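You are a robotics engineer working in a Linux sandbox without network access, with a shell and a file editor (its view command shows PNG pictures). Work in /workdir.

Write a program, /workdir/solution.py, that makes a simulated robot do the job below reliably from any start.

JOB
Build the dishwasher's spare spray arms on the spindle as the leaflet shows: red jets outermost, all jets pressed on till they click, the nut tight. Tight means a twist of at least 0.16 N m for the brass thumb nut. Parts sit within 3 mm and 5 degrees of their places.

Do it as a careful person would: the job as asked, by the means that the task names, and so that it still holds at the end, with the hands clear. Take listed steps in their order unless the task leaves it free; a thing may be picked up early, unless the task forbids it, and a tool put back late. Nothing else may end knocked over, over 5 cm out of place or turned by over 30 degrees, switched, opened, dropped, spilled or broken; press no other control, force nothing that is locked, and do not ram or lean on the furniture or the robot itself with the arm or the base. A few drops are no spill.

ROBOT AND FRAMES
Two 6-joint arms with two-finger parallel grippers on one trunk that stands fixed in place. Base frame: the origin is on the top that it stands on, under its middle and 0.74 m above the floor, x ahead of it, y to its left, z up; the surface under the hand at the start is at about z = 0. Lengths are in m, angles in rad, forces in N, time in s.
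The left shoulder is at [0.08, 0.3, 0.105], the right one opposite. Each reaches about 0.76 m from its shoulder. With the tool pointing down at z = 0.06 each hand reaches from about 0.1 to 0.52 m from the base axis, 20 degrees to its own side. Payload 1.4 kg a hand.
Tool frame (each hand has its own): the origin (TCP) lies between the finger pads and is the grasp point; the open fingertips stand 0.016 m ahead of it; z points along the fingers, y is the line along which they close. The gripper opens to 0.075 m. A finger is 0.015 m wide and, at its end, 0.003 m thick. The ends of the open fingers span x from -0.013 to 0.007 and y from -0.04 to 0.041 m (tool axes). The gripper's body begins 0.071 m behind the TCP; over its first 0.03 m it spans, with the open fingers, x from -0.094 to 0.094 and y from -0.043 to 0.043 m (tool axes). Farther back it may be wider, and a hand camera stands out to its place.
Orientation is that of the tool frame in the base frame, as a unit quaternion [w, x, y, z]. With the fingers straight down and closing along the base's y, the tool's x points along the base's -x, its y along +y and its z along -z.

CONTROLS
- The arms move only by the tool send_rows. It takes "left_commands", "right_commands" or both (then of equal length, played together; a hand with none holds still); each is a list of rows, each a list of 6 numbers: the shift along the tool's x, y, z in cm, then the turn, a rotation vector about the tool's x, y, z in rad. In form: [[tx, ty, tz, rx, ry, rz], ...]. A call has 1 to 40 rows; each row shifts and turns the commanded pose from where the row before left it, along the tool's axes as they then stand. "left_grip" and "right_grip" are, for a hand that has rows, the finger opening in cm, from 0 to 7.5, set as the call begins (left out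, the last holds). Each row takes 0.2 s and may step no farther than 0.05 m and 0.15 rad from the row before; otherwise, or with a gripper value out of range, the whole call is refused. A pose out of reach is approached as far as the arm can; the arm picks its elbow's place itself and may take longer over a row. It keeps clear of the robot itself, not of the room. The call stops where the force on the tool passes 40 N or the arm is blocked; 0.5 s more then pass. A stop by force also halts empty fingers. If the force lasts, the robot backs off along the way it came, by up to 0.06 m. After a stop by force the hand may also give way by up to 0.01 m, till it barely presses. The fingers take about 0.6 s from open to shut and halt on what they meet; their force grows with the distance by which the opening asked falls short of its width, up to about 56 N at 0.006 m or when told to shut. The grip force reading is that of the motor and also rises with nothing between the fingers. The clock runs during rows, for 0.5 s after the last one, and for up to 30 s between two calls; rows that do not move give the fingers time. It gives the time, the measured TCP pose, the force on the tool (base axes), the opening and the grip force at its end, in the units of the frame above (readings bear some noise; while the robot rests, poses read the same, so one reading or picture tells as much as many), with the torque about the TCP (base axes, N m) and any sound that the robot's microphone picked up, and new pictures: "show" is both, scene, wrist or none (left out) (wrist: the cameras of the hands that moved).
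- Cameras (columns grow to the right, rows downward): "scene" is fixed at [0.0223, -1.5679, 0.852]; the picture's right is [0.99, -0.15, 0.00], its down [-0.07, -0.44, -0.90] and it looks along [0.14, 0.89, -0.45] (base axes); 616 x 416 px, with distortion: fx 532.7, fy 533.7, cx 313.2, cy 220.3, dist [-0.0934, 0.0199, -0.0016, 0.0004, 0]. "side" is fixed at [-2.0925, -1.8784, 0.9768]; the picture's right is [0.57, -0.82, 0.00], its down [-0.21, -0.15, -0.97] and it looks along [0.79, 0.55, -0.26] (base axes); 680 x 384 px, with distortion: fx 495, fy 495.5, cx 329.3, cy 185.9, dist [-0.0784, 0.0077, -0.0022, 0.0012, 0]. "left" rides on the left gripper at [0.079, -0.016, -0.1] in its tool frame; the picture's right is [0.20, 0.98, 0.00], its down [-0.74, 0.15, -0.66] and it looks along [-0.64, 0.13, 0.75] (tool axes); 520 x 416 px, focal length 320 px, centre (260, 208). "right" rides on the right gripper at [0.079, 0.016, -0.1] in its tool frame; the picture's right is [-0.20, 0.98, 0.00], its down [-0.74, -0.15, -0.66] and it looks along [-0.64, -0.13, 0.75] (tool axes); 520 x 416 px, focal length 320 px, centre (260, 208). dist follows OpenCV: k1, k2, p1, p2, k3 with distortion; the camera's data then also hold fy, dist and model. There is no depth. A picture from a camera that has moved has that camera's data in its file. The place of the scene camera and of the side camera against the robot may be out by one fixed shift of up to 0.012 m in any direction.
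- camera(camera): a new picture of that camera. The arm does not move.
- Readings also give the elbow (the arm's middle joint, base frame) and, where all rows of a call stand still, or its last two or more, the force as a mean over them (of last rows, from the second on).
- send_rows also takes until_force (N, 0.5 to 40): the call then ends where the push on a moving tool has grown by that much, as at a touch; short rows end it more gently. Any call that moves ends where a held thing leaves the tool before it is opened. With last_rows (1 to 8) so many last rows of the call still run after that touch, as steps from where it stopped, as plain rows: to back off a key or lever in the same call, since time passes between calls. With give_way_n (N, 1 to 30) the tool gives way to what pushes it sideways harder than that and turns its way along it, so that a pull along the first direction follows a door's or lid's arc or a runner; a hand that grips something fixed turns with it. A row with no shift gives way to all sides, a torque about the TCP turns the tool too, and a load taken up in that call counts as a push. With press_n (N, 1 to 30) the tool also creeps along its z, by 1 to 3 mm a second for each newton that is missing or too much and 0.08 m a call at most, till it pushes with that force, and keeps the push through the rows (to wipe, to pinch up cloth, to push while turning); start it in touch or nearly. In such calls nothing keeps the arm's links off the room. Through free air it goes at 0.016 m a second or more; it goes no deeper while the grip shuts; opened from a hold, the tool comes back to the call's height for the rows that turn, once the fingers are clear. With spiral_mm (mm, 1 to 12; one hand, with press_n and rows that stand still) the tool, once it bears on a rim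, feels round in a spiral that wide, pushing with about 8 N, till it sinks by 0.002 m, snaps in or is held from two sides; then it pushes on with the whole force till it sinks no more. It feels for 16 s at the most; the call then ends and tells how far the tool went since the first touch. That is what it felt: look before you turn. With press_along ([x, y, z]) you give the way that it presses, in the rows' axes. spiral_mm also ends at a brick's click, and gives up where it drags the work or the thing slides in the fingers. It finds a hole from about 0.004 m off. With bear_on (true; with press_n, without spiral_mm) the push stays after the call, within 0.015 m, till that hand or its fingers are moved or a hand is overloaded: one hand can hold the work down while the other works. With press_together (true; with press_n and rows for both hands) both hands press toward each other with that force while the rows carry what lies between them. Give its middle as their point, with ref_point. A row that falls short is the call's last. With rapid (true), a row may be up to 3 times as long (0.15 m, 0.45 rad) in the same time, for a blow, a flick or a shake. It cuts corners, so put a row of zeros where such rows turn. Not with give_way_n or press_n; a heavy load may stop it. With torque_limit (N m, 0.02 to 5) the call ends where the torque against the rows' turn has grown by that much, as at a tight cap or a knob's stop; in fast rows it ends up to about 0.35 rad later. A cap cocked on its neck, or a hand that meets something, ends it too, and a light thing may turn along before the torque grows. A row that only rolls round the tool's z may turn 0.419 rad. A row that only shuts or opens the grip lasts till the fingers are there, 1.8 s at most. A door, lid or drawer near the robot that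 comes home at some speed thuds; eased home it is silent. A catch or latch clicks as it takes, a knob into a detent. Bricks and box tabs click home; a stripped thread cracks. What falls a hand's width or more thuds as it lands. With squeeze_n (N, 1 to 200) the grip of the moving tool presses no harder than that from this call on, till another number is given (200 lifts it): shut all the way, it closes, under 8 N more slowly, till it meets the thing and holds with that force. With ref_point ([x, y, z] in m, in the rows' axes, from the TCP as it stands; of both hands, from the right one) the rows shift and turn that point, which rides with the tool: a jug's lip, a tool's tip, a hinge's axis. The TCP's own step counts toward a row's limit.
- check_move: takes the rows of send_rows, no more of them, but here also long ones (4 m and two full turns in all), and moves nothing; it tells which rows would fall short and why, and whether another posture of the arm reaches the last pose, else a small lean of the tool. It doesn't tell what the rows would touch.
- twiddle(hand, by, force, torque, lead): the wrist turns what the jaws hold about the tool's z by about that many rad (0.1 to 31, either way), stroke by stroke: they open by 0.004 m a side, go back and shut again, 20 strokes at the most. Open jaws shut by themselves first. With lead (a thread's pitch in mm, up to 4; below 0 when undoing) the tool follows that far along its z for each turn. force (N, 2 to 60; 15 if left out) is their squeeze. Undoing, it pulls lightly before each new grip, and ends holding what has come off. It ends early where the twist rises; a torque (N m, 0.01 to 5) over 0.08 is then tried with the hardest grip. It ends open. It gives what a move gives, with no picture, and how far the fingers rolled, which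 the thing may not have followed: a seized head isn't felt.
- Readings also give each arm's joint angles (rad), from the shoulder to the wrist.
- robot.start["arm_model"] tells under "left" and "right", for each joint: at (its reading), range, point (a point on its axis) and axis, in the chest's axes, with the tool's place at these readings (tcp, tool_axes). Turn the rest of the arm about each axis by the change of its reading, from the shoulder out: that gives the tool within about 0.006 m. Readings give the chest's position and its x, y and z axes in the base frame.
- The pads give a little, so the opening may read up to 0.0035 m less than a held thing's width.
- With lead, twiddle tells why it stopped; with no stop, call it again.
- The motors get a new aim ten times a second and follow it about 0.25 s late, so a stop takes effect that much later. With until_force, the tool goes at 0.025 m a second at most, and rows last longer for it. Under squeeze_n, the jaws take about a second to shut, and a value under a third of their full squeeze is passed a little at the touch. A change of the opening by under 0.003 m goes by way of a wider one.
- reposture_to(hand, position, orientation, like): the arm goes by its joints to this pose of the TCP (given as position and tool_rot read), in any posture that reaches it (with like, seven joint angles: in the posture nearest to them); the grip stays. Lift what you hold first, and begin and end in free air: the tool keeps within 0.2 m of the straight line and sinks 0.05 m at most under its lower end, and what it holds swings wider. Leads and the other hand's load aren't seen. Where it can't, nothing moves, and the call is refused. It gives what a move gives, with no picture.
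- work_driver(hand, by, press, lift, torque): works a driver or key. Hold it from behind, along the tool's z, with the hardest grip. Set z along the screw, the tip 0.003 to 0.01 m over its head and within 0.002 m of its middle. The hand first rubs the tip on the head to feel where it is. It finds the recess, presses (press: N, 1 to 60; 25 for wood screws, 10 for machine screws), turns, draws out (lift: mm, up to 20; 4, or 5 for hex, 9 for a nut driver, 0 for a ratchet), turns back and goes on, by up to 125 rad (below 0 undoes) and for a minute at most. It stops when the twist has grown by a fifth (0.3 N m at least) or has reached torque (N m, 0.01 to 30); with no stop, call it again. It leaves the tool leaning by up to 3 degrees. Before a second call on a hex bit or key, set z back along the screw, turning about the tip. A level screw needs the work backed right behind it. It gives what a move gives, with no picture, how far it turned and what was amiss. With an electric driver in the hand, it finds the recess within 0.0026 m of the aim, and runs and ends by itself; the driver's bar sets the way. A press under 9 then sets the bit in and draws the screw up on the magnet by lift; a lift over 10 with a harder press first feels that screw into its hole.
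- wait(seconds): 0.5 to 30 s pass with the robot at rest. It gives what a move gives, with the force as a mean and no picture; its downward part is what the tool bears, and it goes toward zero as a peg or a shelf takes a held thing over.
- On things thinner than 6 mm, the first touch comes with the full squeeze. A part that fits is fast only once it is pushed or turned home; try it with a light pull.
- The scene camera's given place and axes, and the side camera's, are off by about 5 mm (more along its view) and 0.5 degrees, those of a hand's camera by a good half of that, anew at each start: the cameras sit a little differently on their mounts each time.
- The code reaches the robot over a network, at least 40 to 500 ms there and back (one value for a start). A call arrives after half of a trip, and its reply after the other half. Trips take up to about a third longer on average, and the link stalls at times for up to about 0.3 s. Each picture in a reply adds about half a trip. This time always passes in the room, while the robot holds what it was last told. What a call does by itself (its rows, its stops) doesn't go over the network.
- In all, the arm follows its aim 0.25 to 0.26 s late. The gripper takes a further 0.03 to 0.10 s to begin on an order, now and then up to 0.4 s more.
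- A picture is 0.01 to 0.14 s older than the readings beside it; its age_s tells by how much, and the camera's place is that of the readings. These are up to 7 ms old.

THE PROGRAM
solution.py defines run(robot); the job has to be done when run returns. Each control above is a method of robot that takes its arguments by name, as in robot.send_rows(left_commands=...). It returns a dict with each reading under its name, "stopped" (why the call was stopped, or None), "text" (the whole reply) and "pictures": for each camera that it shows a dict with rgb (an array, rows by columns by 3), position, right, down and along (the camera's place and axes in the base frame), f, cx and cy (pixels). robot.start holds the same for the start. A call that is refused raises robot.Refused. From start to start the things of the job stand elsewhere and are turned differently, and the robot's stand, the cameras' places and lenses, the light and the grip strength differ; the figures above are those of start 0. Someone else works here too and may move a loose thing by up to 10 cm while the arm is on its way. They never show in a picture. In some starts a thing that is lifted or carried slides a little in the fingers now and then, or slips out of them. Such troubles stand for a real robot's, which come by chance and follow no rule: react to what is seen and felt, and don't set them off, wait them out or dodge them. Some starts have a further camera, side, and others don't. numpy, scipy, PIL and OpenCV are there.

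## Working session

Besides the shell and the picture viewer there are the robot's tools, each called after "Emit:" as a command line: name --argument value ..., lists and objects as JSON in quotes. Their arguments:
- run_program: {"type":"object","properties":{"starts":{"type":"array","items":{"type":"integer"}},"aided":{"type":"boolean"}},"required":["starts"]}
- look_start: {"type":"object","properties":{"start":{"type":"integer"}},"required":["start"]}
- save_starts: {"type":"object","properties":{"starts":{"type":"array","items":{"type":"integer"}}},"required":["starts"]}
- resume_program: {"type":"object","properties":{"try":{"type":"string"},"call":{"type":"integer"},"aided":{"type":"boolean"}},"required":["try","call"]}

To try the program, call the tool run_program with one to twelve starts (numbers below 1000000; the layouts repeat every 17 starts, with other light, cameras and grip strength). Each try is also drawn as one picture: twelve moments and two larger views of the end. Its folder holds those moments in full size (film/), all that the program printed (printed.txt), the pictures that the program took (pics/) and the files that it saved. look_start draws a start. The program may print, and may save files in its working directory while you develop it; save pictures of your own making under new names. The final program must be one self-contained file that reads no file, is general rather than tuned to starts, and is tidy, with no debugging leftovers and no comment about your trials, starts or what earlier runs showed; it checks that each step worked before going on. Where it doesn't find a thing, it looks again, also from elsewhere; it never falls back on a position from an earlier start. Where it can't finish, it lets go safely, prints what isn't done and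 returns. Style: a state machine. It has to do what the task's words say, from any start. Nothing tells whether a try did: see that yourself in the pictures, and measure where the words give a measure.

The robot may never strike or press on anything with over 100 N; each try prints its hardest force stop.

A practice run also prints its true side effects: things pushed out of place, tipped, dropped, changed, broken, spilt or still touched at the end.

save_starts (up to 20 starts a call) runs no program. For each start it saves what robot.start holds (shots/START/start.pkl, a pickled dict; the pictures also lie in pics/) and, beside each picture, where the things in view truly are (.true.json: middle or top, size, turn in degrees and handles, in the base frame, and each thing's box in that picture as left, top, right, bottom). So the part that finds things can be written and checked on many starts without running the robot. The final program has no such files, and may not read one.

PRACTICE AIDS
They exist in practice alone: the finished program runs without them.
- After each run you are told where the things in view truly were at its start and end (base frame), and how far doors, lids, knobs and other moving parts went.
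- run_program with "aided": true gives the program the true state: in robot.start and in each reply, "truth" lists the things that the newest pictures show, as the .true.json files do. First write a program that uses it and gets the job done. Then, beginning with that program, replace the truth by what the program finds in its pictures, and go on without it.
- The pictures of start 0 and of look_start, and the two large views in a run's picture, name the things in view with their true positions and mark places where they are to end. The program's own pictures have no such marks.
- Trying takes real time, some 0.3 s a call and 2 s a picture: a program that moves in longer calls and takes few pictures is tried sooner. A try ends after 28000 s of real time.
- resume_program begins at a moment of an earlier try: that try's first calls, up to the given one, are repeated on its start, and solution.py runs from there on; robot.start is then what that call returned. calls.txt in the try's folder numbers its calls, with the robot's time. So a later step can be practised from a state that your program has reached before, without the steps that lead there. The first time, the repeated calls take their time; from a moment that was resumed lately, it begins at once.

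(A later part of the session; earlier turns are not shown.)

View /tmp/m.png

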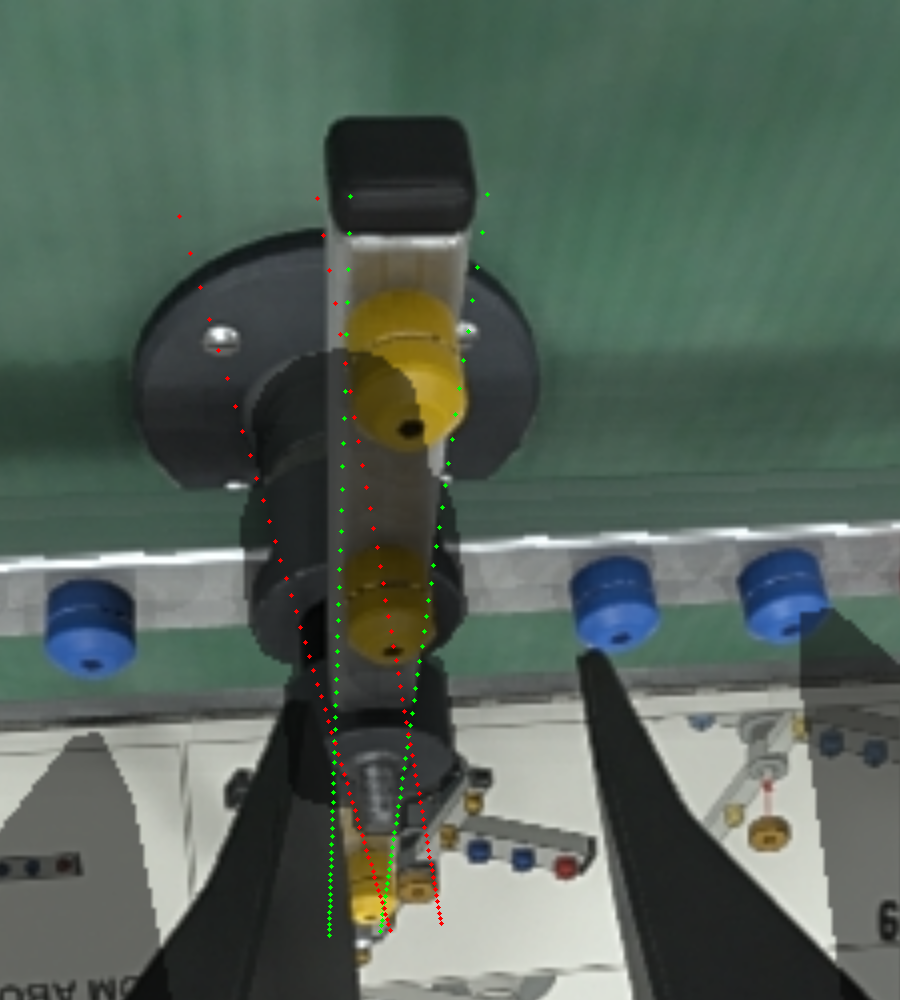

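```bash
cd /workdir && wc -l src/*.py && cat src/a_base.py
```

```text
   123 src/a_base.py
   280 src/b_hand.py
    59 src/c_parts.py
   261 src/d_vision.py
   352 src/e_bench.py
   395 src/f_plan.py
   565 src/g_job.py
  2035 total
"""Builds the dishwasher's spray arm set on its spindle.

The hands first survey the bench with their cameras. That gives a map of the parts and,
from the same pictures, the errors of the arms' readings. A state machine (class Job) then
takes the parts in the leaflet's order: it plans a grasp, looks again, picks, fits, and
checks the fit. Lengths are in m and angles in rad, in the base frame unless noted.
"""
from collections import Counter
from contextlib import suppress
from copy import copy
from dataclasses import dataclass, field, replace
from itertools import combinations, permutations, product

import cv2
import numpy as np
from scipy.spatial.transform import Rotation

cv2.setNumThreads(1)


# ---------------------------------------------------------------------------- geometry

UP = np.array([0.0, 0.0, 1.0])


def wrap(angle, period=2 * np.pi):
    return (angle + period / 2) % period - period / 2


def unit(vectors):
    return vectors / np.maximum(np.linalg.norm(vectors, axis=-1, keepdims=True), 1e-12)


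def level(angle):
    """Horizontal unit vectors at these angles from the base's x."""
    angle = np.asarray(angle, float)
    return np.stack([np.cos(angle), np.sin(angle), np.zeros_like(angle)], -1)


def rotation(vector):
    return Rotation.from_rotvec(vector).as_matrix()


def rotation_vector(matrix):
    return Rotation.from_matrix(matrix).as_rotvec()


def tool_axes(heading, tilt):
    """Fingers down and tilted toward `heading`, closing along a level line across it."""
    heading, tilt = np.broadcast_arrays(heading, tilt)
    across = level(heading + np.pi / 2)
    along = np.sin(tilt)[..., None] * level(heading) - np.cos(tilt)[..., None] * UP
    return np.stack([np.cross(across, along), across, along], -1)


def heading_of(axes):
    return np.arctan2(-axes[..., 0, 1], axes[..., 1, 1])


def polyline(corners, spacing):
    """Points along straight lines through the corners, without the first corner."""
    corners = np.asarray(corners, float)
    pieces = []
    for a, b in zip(corners[:-1], corners[1:]):
        count = max(1, int(np.ceil(np.linalg.norm((b - a) / spacing))))
        pieces.append(np.linspace(a, b, count + 1)[1:])
    return np.concatenate(pieces)


class Chain:
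    """Kinematics of one arm as its readings give them, for many postures at once."""

    def __init__(self, model, chest):
        self.used = [i for i, (low, high) in enumerate(model["range"]) if high > low]
        self.home = np.array(model["at"])[self.used]
        self.low, self.high = np.array(model["range"])[self.used].T
        self.points = np.array(model["point"])[self.used] + chest
        self.axes = unit(np.array(model["axis"], float)[self.used])
        self.crosses = np.cross(np.eye(3), self.axes[:, None])
        self.tcp = np.array(model["tcp"]) + chest
        self.tool = Rotation.from_matrix(np.array(model["tool_axes"]).T).as_matrix()
        self.shoulder = self.points[0]

    def forward(self, joints, jacobian=False):
        turn, shift = np.eye(3), np.zeros(3)
        axes, points = [], []
        for i, (point, cross) in enumerate(zip(self.points, self.crosses)):
            angle = (joints[..., i] - self.home[i])[..., None, None]
            pivot = turn @ point + shift
            turn = turn @ (np.eye(3) + np.sin(angle) * cross + (1 - np.cos(angle)) * (cross @ cross))
            shift = pivot - turn @ point
            axes.append(turn @ self.axes[i])
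            points.append(turn @ point + shift)
        position = turn @ self.tcp + shift
        if not jacobian:
            return position, turn @ self.tool
        axes, points = np.stack(axes, -2), np.stack(points, -2)
        columns = np.concatenate([np.cross(axes, position[..., None, :] - points), axes], -1)
        return position, turn @ self.tool, columns.swapaxes(-1, -2)

    def inverse(self, position, axes, seed=None):
        """Joint angles for these poses, and whether each pose was reached."""
        if seed is None:
            away = position - self.shoulder
            azimuth = np.arctan2(away[..., 1], away[..., 0])
            seed = np.broadcast_to(self.home, azimuth.shape + (6,)).copy()
            seed[..., 0] += np.sign(self.axes[0, 2]) * azimuth
            seed[..., 5] += np.sign(self.axes[5, 2]) * wrap(heading_of(axes) - azimuth)
        joints = np.broadcast_to(seed, position.shape[:-1] + (6,)).copy()
        weight = np.array([1, 1, 1, 0.3, 0.3, 0.3])
        for _ in range(25):
            now, now_axes, columns = self.forward(joints, True)
            twist = 0.5 * np.cross(now_axes, axes, axis=-2).sum(-1)
            miss = np.concatenate([position - now, twist], -1) * weight
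            size = np.linalg.norm(miss, axis=-1)
            if size.max() < 1e-5:
                break
            columns = columns * weight[:, None]
            rows = columns.swapaxes(-1, -2)
            step = (rows @ np.linalg.solve(columns @ rows + 1e-5 * np.eye(6), miss[..., None]))[..., 0]
            joints += step * 0.4 / np.maximum(np.abs(step).max(-1, keepdims=True), 0.4)
            joints = np.clip(joints, self.low - 0.2, self.high + 0.2)
        return joints, size < 3e-4
```

```bash
cd /workdir && cat src/b_hand.py src/c_parts.py
```

```text
# ---------------------------------------------------------------------------- the hands

FRICTION = np.array([9, 24, 18, 14, 10, 10]) * 1e-3    # how far a joint trails its command
SHAKE = FRICTION * [1, 1, -1, 1, 1, 1]                 # frees all joints, hardly moves the TCP
PLAY = np.array([3.1, 0.5, 0.2, 0.4, 1.2, 1.6]) * 1e-3  # of the gears, to each side
FLEX = np.array([0, 26, 5, 48, 130, 0]) * 1e-3         # bending for each metre of the hand's lever
HAND_MIDDLE = np.array([-0.044, 0.0, -0.1])
OPEN = 0.075

# What a hand's calibration holds, with the spread expected of it: offsets of the joint
# readings, shift and turn of the camera on its mount, shift and turn of the arm's base.
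ERROR_SPREAD = np.r_[np.radians([0.3, 0.8, 0.8, 3, 1.3, 2.5]), [0.004] * 3, np.radians([0.35] * 3),
                     [0.02, 0.005, 0.008], np.radians([0.5, 1, 0.3])]


# A finger's outline in the tool frame: x, z and thickness. It flares out toward -x.
FINGER = np.array([(7, -55, 24), (7, -15, 7), (5, 16, 3), (-4, 16, 3), (-33, -15, 7),
                   (-50, -33, 15), (-100, -50, 22), (-100, -62, 24)]) * 1e-3
FINGERTIPS = np.array([[0.004, -0.0399, 0.0165], [0.004, 0.0399, 0.0165]])    # as pictured, when open


def gripper_pieces(opening):
    """Corners of the two fingers and of the palm, in the tool frame."""
    x, z, thickness = FINGER.T
    fingers = [np.vstack([np.c_[x, side * (opening / 2 + 0 * x), z], np.c_[x, side * (opening / 2 + thickness), z]])
               for side in (-1, 1)]
    return fingers + [np.array(list(product((-0.1, 0.0), (-0.06, 0.06), (-0.062, -0.08))))]


class Halted(Exception):
    """A move did not run to its end."""


@dataclass(eq=False)
class Shot:
    """A wrist picture, with the state of the arm that took it."""
    hand: "Hand"
    rgb: np.ndarray
    joints: np.ndarray
    opening: float
    focal: float
    centre: np.ndarray
    place: np.ndarray = None
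    axes: np.ndarray = None
    tones: np.ndarray = None
    clear: np.ndarray = None

    def locate(self):
        """Works out where the camera was, by the hand's present calibration."""
        self.place, self.axes = self.hand.camera(self.joints)
        return self

    def prepare(self):
        """Makes the log picture, in which contrast is the same in light and shade, and masks the gripper."""
        self.locate()
        self.tones = np.log(cv2.GaussianBlur(self.rgb.astype(np.float32), (0, 0), 0.6) + 10)
        self.clear = np.ones(self.rgb.shape[:2], np.float32)
        position, axes = self.hand.pose(self.joints)
        for piece in gripper_pieces(self.opening):
            self.hide(piece @ axes.T + position)
        return self

    def forget(self):
        self.tones = self.clear = None

    def hide(self, points):
        """Masks the convex thing that has these corners."""
        points = points[(points - self.place) @ self.axes[:, 2] > 0.02]
        if len(points) > 2:
            cv2.fillConvexPoly(self.clear, cv2.convexHull(self.project(points).round().astype(np.int32)), 0)

    def project(self, points):
        local = (points - self.place) @ self.axes
        return local[..., :2] / np.maximum(local[..., 2:], 1e-3) * self.focal + self.centre

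    def ray(self, pixels):
        flat = (pixels - self.centre) / self.focal
        return np.concatenate([flat, np.ones_like(flat[..., :1])], -1) @ self.axes.T

    def at_height(self, pixels, z):
        ray = self.ray(pixels)
        return self.place + ray * (z - self.place[2]) / np.minimum(ray[..., 2:], -1e-3)

    def shift_onto(self, pixel, point, loose=(0.0, 0.0, 0.0)):
        """The least shift that brings a point onto a pixel's ray; `loose` is a way that it goes more easily."""
        ray, weights = self.ray(pixel), np.linalg.inv(np.eye(3) + np.outer(loose, loose))
        return self.place + ray * (ray @ weights @ (point - self.place)) / (ray @ weights @ ray) - point

    def scale(self, point):
        """Pixels to the metre at this point."""
        return self.focal / np.maximum((point - self.place) @ self.axes[:, 2], 1e-3)

    def steepness(self, point):
        """Sine of the angle at which the camera looks down on this point."""
        return unit(self.place - point)[..., 2]

    def sees(self, pixels):
        return sample(self.clear, pixels) > 0.99

    def shows(self, points):
        """Which points are in plain view: unmasked, near, and seen from well above."""
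        return self.sees(self.project(points)) & (self.steepness(points) > 0.58) & \
            (np.linalg.norm(points - self.place, axis=-1) < 0.42) & ((points - self.place) @ self.axes[:, 2] > 0.05)


def sample(picture, pixels):
    """The picture's values at these pixels; zero outside it."""
    grid = np.float32(pixels).reshape(-1, pixels.shape[-2] if pixels.ndim > 1 else 1, 2)
    values = cv2.remap(picture, np.clip(grid, -9, 9999), None, cv2.INTER_LINEAR)
    return values.reshape(pixels.shape[:-1] + picture.shape[2:])


class Hand:
    """One arm with its gripper and camera. Poses here are true ones, not read ones."""

    def __init__(self, robot, side):
        start = robot.start
        self.robot, self.side = robot, side
        self.chain = Chain(start["arm_model"][side], np.array(start["chest position"]))
        self.error = np.zeros(len(ERROR_SPREAD))
        self.sag = np.zeros(6)
        self.heard = []
        self.read(start)
        self.resync()
        picture = start["pictures"][side]
        position, axes = self.command
        self.mount = axes.T @ (picture["position"] - position), axes.T @ self.picture_axes(picture)

    @staticmethod
    def picture_axes(picture):
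        columns = np.array([picture["right"], picture["down"], picture["along"]]).T
        return Rotation.from_matrix(columns).as_matrix()

    def read(self, reply):
        key = self.side + "_"
        w, x, y, z = reply[key + "tool_rot"]
        self.reading = np.array(reply[key + "position"]), Rotation.from_quat([x, y, z, w]).as_matrix()
        self.angles = list(reply[key + "joint angles"])
        self.joints = self.chain.inverse(*self.reading, np.array(self.angles)[self.chain.used])[0]
        self.opening = reply[key + "width"]
        self.twist = reply[key + "wrist_torque"][2]
        if reply.get("heard"):
            self.heard.append(str(reply["heard"]))

    def resync(self):
        """After a stop the robot takes the measured pose for the commanded one."""
        self.command = self.reading
        self.ordered = self.aim = self.joints

    def check(self, reply):
        """Reads a move's reply, and raises Halted if the move was cut short."""
        self.read(reply)
        if reply["stopped"] or "commanded pose is now" in reply["text"] or any("reach" in key for key in reply):
            self.resync()
            raise Halted(reply["stopped"] or "a pose was out of reach")

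    def anchor(self):
        """Rows are relative and their errors add up; this absolute move makes the commanded pose known again."""
        position, axes = self.command
        x, y, z, w = Rotation.from_matrix(axes).as_quat().tolist()
        with suppress(self.robot.Refused):
            self.check(self.robot.reposture_to(hand=self.side, position=position.tolist(), orientation=[w, x, y, z],
                                               like=self.angles))

    def pose(self, joints, error=None):
        error = self.error if error is None else error
        position, axes = self.chain.forward(joints + error[:6])
        turn, base = rotation(error[15:18]), self.chain.shoulder
        return (position - base) @ turn.T + base + error[12:15], turn @ axes

    def camera(self, joints, error=None):
        error = self.error if error is None else error
        position, axes = self.pose(joints, error)
        place, turn = self.camera_in_tool(error)
        return position + axes @ place, axes @ turn

    def camera_in_tool(self, error=None):
        error = self.error if error is None else error
        return self.mount[0] + error[6:9], self.mount[1] @ rotation(error[9:12])

    def bending(self, joints):
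        """How far the hand's weight turns the links away from their readings."""
        _, axes, columns = self.chain.forward(joints, True)
        lever = columns[..., 2, :] + np.cross(columns[..., 3:, :], (axes @ HAND_MIDDLE)[..., None], axis=-2)[..., 2, :]
        return -FLEX * lever

    def links(self, joints):
        """Where the links stand: bent, and behind the motors by the gears' play."""
        return joints + self.bending(joints) - PLAY * np.tanh((self.ordered - joints) / 0.005)

    def now(self):
        return self.pose(self.links(self.joints))

    def planned(self, joints):
        return self.pose(joints + self.bending(joints))

    def solve(self, position, axes, seed=None):
        """Joint readings for true poses, and how far each is from a joint's limit."""
        turn, base = rotation(self.error[15:18]), self.chain.shoulder
        joints, reached = self.chain.inverse((position - self.error[12:15] - base) @ turn + base,
                                             turn.T @ axes, seed)
        joints = joints - self.error[:6]
        joints = joints - self.bending(joints)
        room = np.minimum(joints - self.chain.low, self.chain.high - joints).min(-1)
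        return joints, np.where(reached, room, -1.0)

    def rows(self, orders):
        """Rows for send_rows that lead through these joint angles, and the angles of each."""
        path = np.vstack([self.ordered, np.clip(orders, self.chain.low + 0.004, self.chain.high - 0.004)])
        positions, axes = self.chain.forward(path)
        turns = rotation_vector(axes[:-1].swapaxes(1, 2) @ axes[1:])
        counts = np.maximum(np.linalg.norm(np.diff(positions, axis=0), axis=1) / 0.042,
                            np.linalg.norm(turns, axis=1) / 0.135)
        path = np.concatenate([np.linspace(a, b, int(n) + 2)[1:] for a, b, n in zip(path, path[1:], counts)])
        positions, axes = self.chain.forward(path)
        before = np.concatenate([[self.command[1]], axes[:-1]])
        shifts = np.einsum("ni,nij->nj", np.diff(np.vstack([self.command[0], positions]), axis=0), before)
        return np.hstack([100 * shifts, rotation_vector(before.swapaxes(1, 2) @ axes)]), path

    def send(self, orders, opening=None, **options):
        rows, path = self.rows(orders)
        if opening is not None:
            options[self.side + "_grip"] = float(100 * np.clip(opening, 0, OPEN))
        for first in range(0, len(rows), 40):
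            last = min(first + 40, len(rows))
            options[self.side + "_commands"] = rows[first:last].tolist()
            self.check(self.robot.send_rows(**options))
            self.ordered = path[last - 1]
            self.command = self.chain.forward(self.ordered)

    def follow(self, path, rest=0, **options):
        """Goes through joint waypoints, with the command ahead by each joint's friction."""
        steps = np.diff(np.vstack([self.aim, path]), axis=0)
        orders = path + self.sag + 0.8 * FRICTION * np.tanh(steps / 0.004)
        self.aim = path[-1]
        self.send(np.vstack([orders] + [orders[-1]] * rest), **options)

    def line(self, position, axes, spacing):
        """Joint waypoints of the straight way from where the hand is aimed to this pose."""
        start, start_axes = self.planned(self.aim)
        turn = rotation_vector(axes @ start_axes.T)
        count = int(max(np.linalg.norm(position - start) / spacing, np.linalg.norm(turn) / 0.1)) + 1
        shares = np.linspace(0, 1, count + 1)[1:, None]
        path, room = self.solve(start + shares * (position - start), rotation(shares * turn) @ start_axes, self.aim)
        if room.min() < -0.02:
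            raise Halted("a pose is out of reach")
        return path

    def glide(self, path, calming=0, opening=None):
        """Goes through joint waypoints with a slight shake, so that friction holds no joint back."""
        strength = np.r_[np.full(len(path), 1.3), np.linspace(1.6, 0.6, calming), 0, 0]
        path = np.vstack([path] + [path[-1]] * (calming + 2))
        self.aim = path[-1]
        self.send(path + self.sag + (strength * (-1) ** np.arange(len(path)))[:, None] * SHAKE, opening)

    def settle(self, position, axes, sideways=0.001, upright=0.0015, tries=3, spacing=0.005):
        """Goes straight to a pose and works off what is left of the error. Gives that rest."""
        for _ in range(tries):
            self.glide(self.line(position, axes, spacing), calming=12)
            miss = self.now()[0] - position
            behind = self.aim + self.bending(self.joints) - self.links(self.joints)
            self.sag = np.clip(self.sag + 0.7 * behind, -0.025, 0.025)
            if np.linalg.norm(miss[:2]) < sideways and abs(miss[2]) < upright:
                break
        return miss

    def grip(self, opening):
        self.send(np.tile(self.ordered, (6 if opening == 0 else 4, 1)), opening=opening, squeeze_n=200)

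    def hears(self, sound):
        return any(sound in text for text in self.heard)

    def shot(self):
        picture = self.robot.camera(camera=self.side)["pictures"][self.side]
        axes = self.picture_axes(picture) @ self.mount[1].T
        joints = self.chain.inverse(picture["position"] - axes @ self.mount[0], axes, self.joints)[0]
        centre = np.array([picture["cx"], picture["cy"]]) - 0.5
        return Shot(self, np.asarray(picture["rgb"]), self.links(joints), self.opening, picture["f"], centre).locate()


# ---------------------------------------------------------------------------- the kit

@dataclass(frozen=True)
class Kind:
    """A kind of part: a round body with a hole, and for the two arms a bar with nipples."""
    name: str
    radius: float
    height: float
    hole: float
    count: int = 1
    seat: float = 0.0            # height of its foot once it is built in
    grip: float = 0.003          # how far above its foot the fingers end
    half_length: float = 0.0
    half_width: float = 0.0
    nipples: tuple = ()
    nipple_radius: float = 0.0
    shades: tuple = (0, 256)     # how bright a grey part's top may look

    @property
    def is_arm(self):
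        return self.half_length > 0

    @property
    def is_jet(self):
        return self.count > 1

    @property
    def sections(self):
        """Its round body as cylinders: the radius, and the heights of both ends above its foot."""
        if self.is_jet:
            return (self.radius, 0.0005, 0.007), (0.92 * self.radius, 0.007, 0.011), (0.55 * self.radius, 0.0146, 0.015)
        if self is NUT:
            return (0.0094, 0.0, 0.005), (self.radius, 0.005, self.height)
        return ((self.radius, 0.0, self.height),)


MAT = 0.003
NIPPLE = 0.008                   # how far a nipple stands up from its bar
SPINDLE = Kind("spindle", 0.045, 0.006, 0.0175, shades=(25, 125))
SPINDLE_SECTIONS = ((0.045, 0.003, 0.009), (0.0175, 0.009, 0.029), (0.0067, 0.029, 0.099), (0.004, 0.099, 0.111))
SPINDLE_TIP = 0.111
RING = Kind("slide ring", 0.0171, 0.009, 0.007, seat=0.029, grip=0.0015, shades=(120, 256))
WIDE = Kind("wide wash arm", 0.0219, 0.026, 0.007, seat=0.038, grip=0.008, half_length=0.149, half_width=0.012,
            nipples=(-0.131, -0.093, -0.055, 0.055, 0.093, 0.131), nipple_radius=0.004, shades=(60, 200))
BLUE = Kind("blue wash jet", 0.009, 0.015, 0.002, count=4, grip=0.0045)
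RED = Kind("red drive jet", 0.009, 0.015, 0.002, count=2, grip=0.0045)
BUSH = Kind("spacer bush", 0.0127, 0.016, 0.008, seat=0.064, shades=(10, 105))
THIN = Kind("thin rinse arm", 0.0158, 0.020, 0.007, seat=0.080, grip=0.004, half_length=0.13, half_width=0.0075,
            nipples=(-0.112, -0.061, 0.061, 0.112), nipple_radius=0.0026, shades=(60, 200))
YELLOW = Kind("yellow rinse jet", 0.007, 0.015, 0.0016, count=4, grip=0.0045)
NUT = Kind("brass thumb nut", 0.0157, 0.015, 0.004, seat=0.100, grip=0.005)
PARTS = (RING, WIDE, BLUE, RED, BUSH, THIN, YELLOW, NUT)
WANTED_YAW = {WIDE: np.pi / 2, THIN: 0.0}
JET_PLACES = {BLUE: [(WIDE, d) for d in WIDE.nipples[1:-1]],
              RED: [(WIDE, WIDE.nipples[0]), (WIDE, WIDE.nipples[-1])],
              YELLOW: [(THIN, d) for d in THIN.nipples]}
NUT_PITCH, NUT_CATCHES = 0.00125, 0.1065      # the height of its foot when the thread takes it
```

```bash
cd /workdir && cat src/d_vision.py
```

```text
# ---------------------------------------------------------------------------- finding things in a picture

def colour_masks(rgb):
    red, green, blue = np.moveaxis(rgb.astype(np.float32) + 4, -1, 0)
    return {BLUE: (blue > 1.25 * green) & (blue > 1.7 * red),
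            RED: (red > 1.6 * green) & (red > 1.5 * blue),
            YELLOW: (green > 1.6 * blue) & (red > 0.95 * green) & (red < 1.6 * green)}


def is_mat(rgb):
    red, green, blue = np.moveaxis(rgb.astype(np.float32) + 4, -1, 0)
    return (green > 1.12 * red) & (green * green > 1.25 * red * blue) & (green > 0.95 * blue)


def circle(centre, radius, axis=UP, count=32):
    """Points on a circle, and its tangents there."""
    first = unit(np.cross(axis, [0.0, 1.0, 0.0] if abs(axis[1]) < 0.9 else [1.0, 0.0, 0.0]))
    angles = np.linspace(0, 2 * np.pi, count, endpoint=False)[:, None]
    outward = np.cos(angles) * first + np.sin(angles) * np.cross(axis, first)
    return centre + radius * outward, np.cross(axis, outward)


def find_dot(shot, point, radius, reach):
    """The darkest dot of this radius within `reach` of a point: its pixel and its contrast."""
    pixel, scale = shot.project(point), shot.scale(point)
    blur = max(0.7, 0.62 * radius * scale * np.sqrt(shot.steepness(point)))
    half = int(reach * scale + 5 * blur + 3)
    if not shot.sees(pixel):
        return pixel, 0.0
    patch = cv2.getRectSubPix(shot.tones.max(2), (2 * half + 1,) * 2, tuple(pixel.tolist()))
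    contrast = cv2.GaussianBlur(patch, (0, 0), 1.8 * blur) - cv2.GaussianBlur(patch, (0, 0), blur)
    rows, columns = np.mgrid[-half:half + 1, -half:half + 1]
    peaks = (contrast == cv2.dilate(contrast, None)) & (np.hypot(rows, columns) <= reach * scale + 1)
    if not peaks.any():
        return pixel, 0.0
    row, column = np.unravel_index(np.where(peaks, contrast, -9).argmax(), contrast.shape)
    fine = [0.5 * (a - c) / min(a + c - 2 * b, -1e-9)
            for a, b, c in (contrast[row, column - 1:column + 2], contrast[row - 1:row + 2, column])]
    return pixel + [column - half, row - half] + fine, float(contrast[row, column])


def find_nipple(shot, arm, top):
    """The pixel of a nipple's top, a dark bore in a bright dome on a dark post; None if it isn't seen."""
    toward = shot.place - top
    rim = arm.nipple_radius * level(np.arctan2(toward[1], toward[0]) + np.array([-0.7, 0, 0.7]))
    probes = np.array([top + 0.1 * rim, top + 0.75 * rim - 0.0007 * UP, top + rim - 0.0045 * UP])
    steps = np.linspace(-0.004, 0.004, 41) * shot.scale(top)
    shifts = np.stack(np.meshgrid(steps, steps), -1).reshape(-1, 2)
    pixels = shot.project(probes)[:, :, None] + shifts
    grey = cv2.GaussianBlur(shot.tones.mean(2), (0, 0), 0.0003 * shot.scale(top))
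    bore, dome, post = sample(grey, pixels).mean(1)
    score = np.sqrt(np.maximum(dome - bore, 0) * np.maximum(dome - post, 0)) * shot.sees(pixels[0, 1])
    return shot.project(top) + shifts[score.argmax()] if score.max() > 0.55 else None


def blobs(shot):
    """Patches in a jet's colour and of about its size: kind, middle if it lies on the bench, pixels."""
    height, width = shot.rgb.shape[:2]
    for kind, mask in colour_masks(shot.rgb).items():
        mask = cv2.morphologyEx(mask.astype(np.uint8), cv2.MORPH_CLOSE, np.ones((3, 3)))
        for outline in cv2.findContours(mask, cv2.RETR_EXTERNAL, cv2.CHAIN_APPROX_NONE)[0]:
            if len(outline) < 20:
                continue
            hull = cv2.convexHull(outline)
            moments, pixels = cv2.moments(hull), outline[:, 0].astype(float)
            if moments["m00"] < 40 or pixels.min() < 1 or (pixels.max(0) > [width - 2, height - 2]).any():
                continue
            middle = shot.at_height(np.array([moments["m10"], moments["m01"]]) / moments["m00"], 0.009)
            rims = [circle(middle + dz * UP, r * kind.radius, count=16)[0]
                    for r, dz in ((1, -0.007), (1, 0.005), (0.5, 0.008))]
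            expected = cv2.contourArea(cv2.convexHull(np.float32(shot.project(np.vstack(rims)))))
            if shot.steepness(middle) > 0.4 and 0.6 < moments["m00"] / expected < 1.4 \
                    and cv2.contourArea(outline) > 0.75 * moments["m00"]:
                yield kind, middle, pixels


def find_jets(shot):
    """Upright jets, by their colour and the dark orifice on top."""
    for kind, middle, _ in blobs(shot):
        pixel, contrast = find_dot(shot, middle + 0.008 * UP, kind.hole, 0.004)
        if contrast > 0.04:
            yield kind, pixel, contrast


def outline(shot, foot, sections, hole=0.0, axis=UP):
    """The visible edges of a stack of cylinders (radius, from, to): points and tangents."""
    across = unit(np.cross(axis, shot.place - foot))
    edges = [circle(foot + sections[-1][2] * axis, hole, axis, 24)] if hole else []
    for radius, low, high in sections:
        count = int(np.clip(radius * 2400, 16, 64))
        edges += [circle(foot + level_ * axis, radius, axis, count) for level_ in (low, high)]
        for side, level_ in product((-1, 1), np.arange(low + 0.002, high - 0.001, 0.003)):
            edges.append(([foot + level_ * axis + side * radius * across], [axis]))
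    points, tangents = (np.concatenate(part) for part in zip(*edges))
    toward = points[:, None] - foot + unit(shot.place - points)[:, None] * np.geomspace(0.001, 0.13, 24)[:, None]
    along = toward @ axis
    out = np.linalg.norm(toward - along[..., None] * axis, axis=-1)
    hidden = np.any([(out < radius - 2e-4) & (along > low) & (along < high) for radius, low, high in sections], (0, 2))
    return points[~hidden], tangents[~hidden]


def trace(shot, points, tangents, anchor, reach, depth=0.06):
    """Shifts model edges onto the picture's edges, by up to `reach` across the line of sight and
    a share `depth` along it. Gives the anchor's new place and the share of the edges found."""
    pixels = shot.project(points)
    visible = shot.sees(pixels)
    if visible.mean() < 0.4:
        return anchor, 0.0
    points, tangents, pixels = points[visible], tangents[visible], pixels[visible]
    normals = unit(shot.project(points + 1e-4 * tangents) - pixels)[:, ::-1] * [1, -1]
    scale = shot.scale(anchor)
    moves = np.array([shot.axes[:, 0] / scale, shot.axes[:, 1] / scale, (anchor - shot.place) * depth / 3])
    gains = np.stack([((shot.project(points + move) - pixels) * normals).sum(1) for move in moves], 1)
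    span = int(np.ceil(reach * scale))
    width = int(1.5 * span + 3 * np.abs(gains[:, 2]).max()) + 3
    offsets = np.arange(-width, width + 0.1, 0.5)
    lines = pixels[:, None] + offsets[:, None] * normals[:, None]
    slope = np.linalg.norm(sample(shot.tones, lines + normals[:, None]) - sample(shot.tones, lines - normals[:, None]), axis=2)
    slope *= sample(cv2.erode(shot.clear, None, borderValue=0), lines)
    before, after = np.roll(slope, 1, 1), np.roll(slope, -1, 1)
    strength = ((slope >= before) & (slope > after)) * slope ** 2 / (slope ** 2 + 0.09 ** 2)
    places = offsets + 0.25 * (before - after) / np.minimum(before + after - 2 * slope, -1e-6)
    votes = cv2.GaussianBlur(strength, (9, 1), 1.6)
    steps = np.arange(-span, span + 1)
    trials = np.stack(np.meshgrid(steps, steps, np.arange(-3, 4)), -1).reshape(-1, 3)
    index = np.rint(2 * (trials @ gains.T + width)).astype(int).clip(0, len(offsets) - 1)
    shift = trials[votes[np.arange(len(points)), index].sum(1).argmax()].astype(float)
    for _ in range(4):
        miss = places - (gains @ shift)[:, None]
        weight = strength * np.exp(-0.5 * (miss / max(0.9, 0.0006 * scale)) ** 2)
        miss, weight = (np.take_along_axis(a, weight.argmax(1)[:, None], 1)[:, 0] for a in (miss, weight))
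        shift += np.linalg.solve(gains.T * weight @ gains + 0.05 * np.eye(3), gains.T @ (weight * miss))
    return anchor + shift @ moves, float(weight.mean())


def trace_part(shot, kind, top, reach, axis=UP, depth=0.06):
    """Fits a round part near where the middle of its top is thought to be."""
    if kind is SPINDLE:
        edges = outline(shot, top - 0.009 * UP, SPINDLE_SECTIONS[:2])
    else:
        edges = outline(shot, top - kind.height * axis, kind.sections, kind.hole, axis)
    return trace(shot, *edges, top, reach, depth)


def top_colour(shot, kind, top):
    pixels = shot.project(circle(top, (kind.radius + kind.hole) / 2)[0])
    colours = sample(shot.rgb, pixels[shot.sees(pixels)]).astype(float)
    middle = np.median(colours, 0)
    return middle, np.percentile(np.abs(colours - middle).max(1), 75) / (middle.mean() + 20)


def circle_kernels(radius):
    """Kernels that sum, round a circle, how well the edges run along it."""
    size = int(radius + 3)
    rows, columns = np.mgrid[-size:size + 1, -size:size + 1].astype(np.float32)
    ring = np.exp(-0.5 * ((np.hypot(rows, columns) - radius) / 0.7) ** 2)
    angle = 2 * np.arctan2(rows, columns)
    return ring * np.cos(angle) / ring.sum(), ring * np.sin(angle) / ring.sum()


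def round_candidates(shot, kinds, cell=0.0015, half=0.36, z=0.018):
    """Places where a view from above shows a part's two concentric circles."""
    ticks = np.arange(-half, half, cell)
    grid = np.stack(np.broadcast_arrays(shot.place[0] + ticks, shot.place[1] + ticks[:, None], z), -1)
    pixels = shot.project(grid)
    valid = (shot.sees(pixels) & (shot.steepness(grid) > 0.45)).astype(np.uint8)
    left, top, width, height = cv2.boundingRect(valid)
    if min(width, height) < 30:
        return
    grid, pixels, valid = (a[top:top + height, left:left + width] for a in (grid, pixels, valid))
    above = sample(shot.tones, pixels)
    dx, dy = cv2.Sobel(above, -1, 1, 0) / 4, cv2.Sobel(above, -1, 0, 1) / 4
    xx, yy, xy = ((a * b) @ np.ones(3, np.float32) for a, b in ((dx, dx), (dy, dy), (dx, dy)))
    gain = cv2.erode(valid, None) / (xx + yy + np.float32(0.12 ** 2))
    field_ = (xx - yy) * gain, 2 * xy * gain

    def roundness(radius):
        return sum(cv2.filter2D(f, -1, k) for f, k in zip(field_, circle_kernels(radius / cell)))

    for kind in kinds:
        top_z = kind.height + MAT
        zoom = (shot.place[2] - z) / (shot.place[2] - top_z)
        score = roundness(kind.radius * zoom)
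        if kind is not SPINDLE:
            score = np.sqrt(np.maximum(score, 0) * np.maximum(roundness(kind.hole * zoom), 0))
        rows, columns = np.nonzero((score == cv2.dilate(score, np.ones((15, 15)))) & (score > 0.3))
        for i in np.argsort(-score[rows, columns])[:3]:
            yield kind, shot.at_height(pixels[rows[i], columns[i]], top_z), score[rows[i], columns[i]]


def colour_fits(shot, kind, top, evenness):
    """Whether the top of what lies here has this part's colour."""
    if shot.sees(shot.project(circle(top, (kind.radius + kind.hole) / 2)[0])).mean() < 0.4:
        return False
    colour, spread = top_colour(shot, kind, top)
    red, green, blue = colour + 4
    if kind is NUT:
        return spread < 1.6 * evenness and 0.95 < red / green < 1.6 and blue < 0.92 * green
    darkest, brightest = kind.shades
    grey = colour.min() + 12 > 0.75 * colour.max()
    return grey and darkest < colour.mean() < brightest and spread < evenness * (2.5 if kind is SPINDLE else 1)


def bar_yaw(shot, kind, top, yaws):
    """Which of these turns about its hub puts an arm's long edges on the picture's, and how well."""
    distances = np.arange(kind.radius + 0.008, kind.half_length, 0.005)
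    along, across = level(yaws)[:, None], level(yaws + np.pi / 2)[:, None]
    middle = top - NIPPLE * UP + along * np.r_[-distances, distances][:, None]
    near = np.sign(((shot.place - middle) * across).sum(-1, keepdims=True)) * kind.half_width * across
    strengths, visible = [], True
    for edge in (middle + near, middle - near, middle + near - (kind.height - NIPPLE) * UP):
        pixels = shot.project(edge)
        normals = unit(shot.project(edge + 1e-4 * along) - pixels)[..., ::-1] * [1, -1]
        spacing = np.maximum(1.0, 0.0007 * shot.scale(edge))[..., None]
        tones = np.stack([sample(shot.tones, pixels + i * spacing * normals) for i in range(-2, 3)])
        slope = np.linalg.norm(tones[2:] - tones[:-2], axis=-1)
        slope = 0.7 * slope.max(0) + 0.3 * slope[1]
        strengths.append(slope ** 2 / (slope ** 2 + 0.15 ** 2))
        visible = visible & shot.sees(pixels + 3 * normals) & shot.sees(pixels - 3 * normals) & (shot.steepness(edge) > 0.3)
    first, second, third = (np.sum(a * visible, 1) / (visible.sum(1) + 5) for a in strengths)
    score = np.sqrt(second * (np.maximum(first, third) + first + third) / 3)
    best = score.argmax()
    offsets = wrap(yaws - yaws[best], np.pi)
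    weight = np.maximum(score - 0.85 * score[best], 1e-9) * (np.abs(offsets) < 0.07)
    return yaws[best] + weight @ offsets / weight.sum(), float(score[best])


def find_fingertips(shots):
    """Pixels of the two open fingertips, in what stays the same over one hand's pictures."""
    place, axes = shots[0].hand.mount
    local = (FINGERTIPS - place) @ axes
    tips = []
    for column, row in (local[:, :2] / local[:, 2:] * shots[0].focal + shots[0].centre - [32, 28]).astype(int):
        steady = np.percentile([s.rgb[row:row + 64, column:column + 64].mean(2) for s in shots], 70, axis=0)
        steady = cv2.resize(np.float32(steady), None, fx=4, fy=4, interpolation=cv2.INTER_CUBIC)
        dark = np.uint8(steady < (np.percentile(steady, 4) + np.percentile(steady[:128], 30)) / 2)
        count, labels, stats, _ = cv2.connectedComponentsWithStats(cv2.morphologyEx(dark, cv2.MORPH_OPEN, np.ones((5, 5))))
        if count < 2:
            return None
        finger = 1 + stats[1:, cv2.CC_STAT_AREA].argmax()
        top = stats[finger, cv2.CC_STAT_TOP]
        rows, columns = np.nonzero(labels[top:top + 12] == finger)
        tips.append([column + (columns.mean() + 0.5) / 4 - 0.5, row + (top + rows.mean() + 0.5) / 4 - 0.5])
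    return np.array(tips)


def find_round(shot, kind, top, reach):
    """A round part or an arm's hub near this place: its pixel, the fit's quality and its yaw."""
    if not colour_fits(shot, kind, top, 0.3):
        return None
    fitted, quality = trace_part(shot, kind, top, reach)
    if quality < (0.52 if kind is SPINDLE else 0.57) or not colour_fits(shot, kind, fitted, 0.14):
        return None
    pixel, yaw = shot.project(fitted), 0.0
    if kind.is_arm or kind is RING:
        yaw, bar = bar_yaw(shot, kind if kind.is_arm else THIN, shot.at_height(pixel, top[2]), np.radians(np.arange(180)))
        if (bar > 0.47) != kind.is_arm:
            return None
    return pixel, quality, yaw
```

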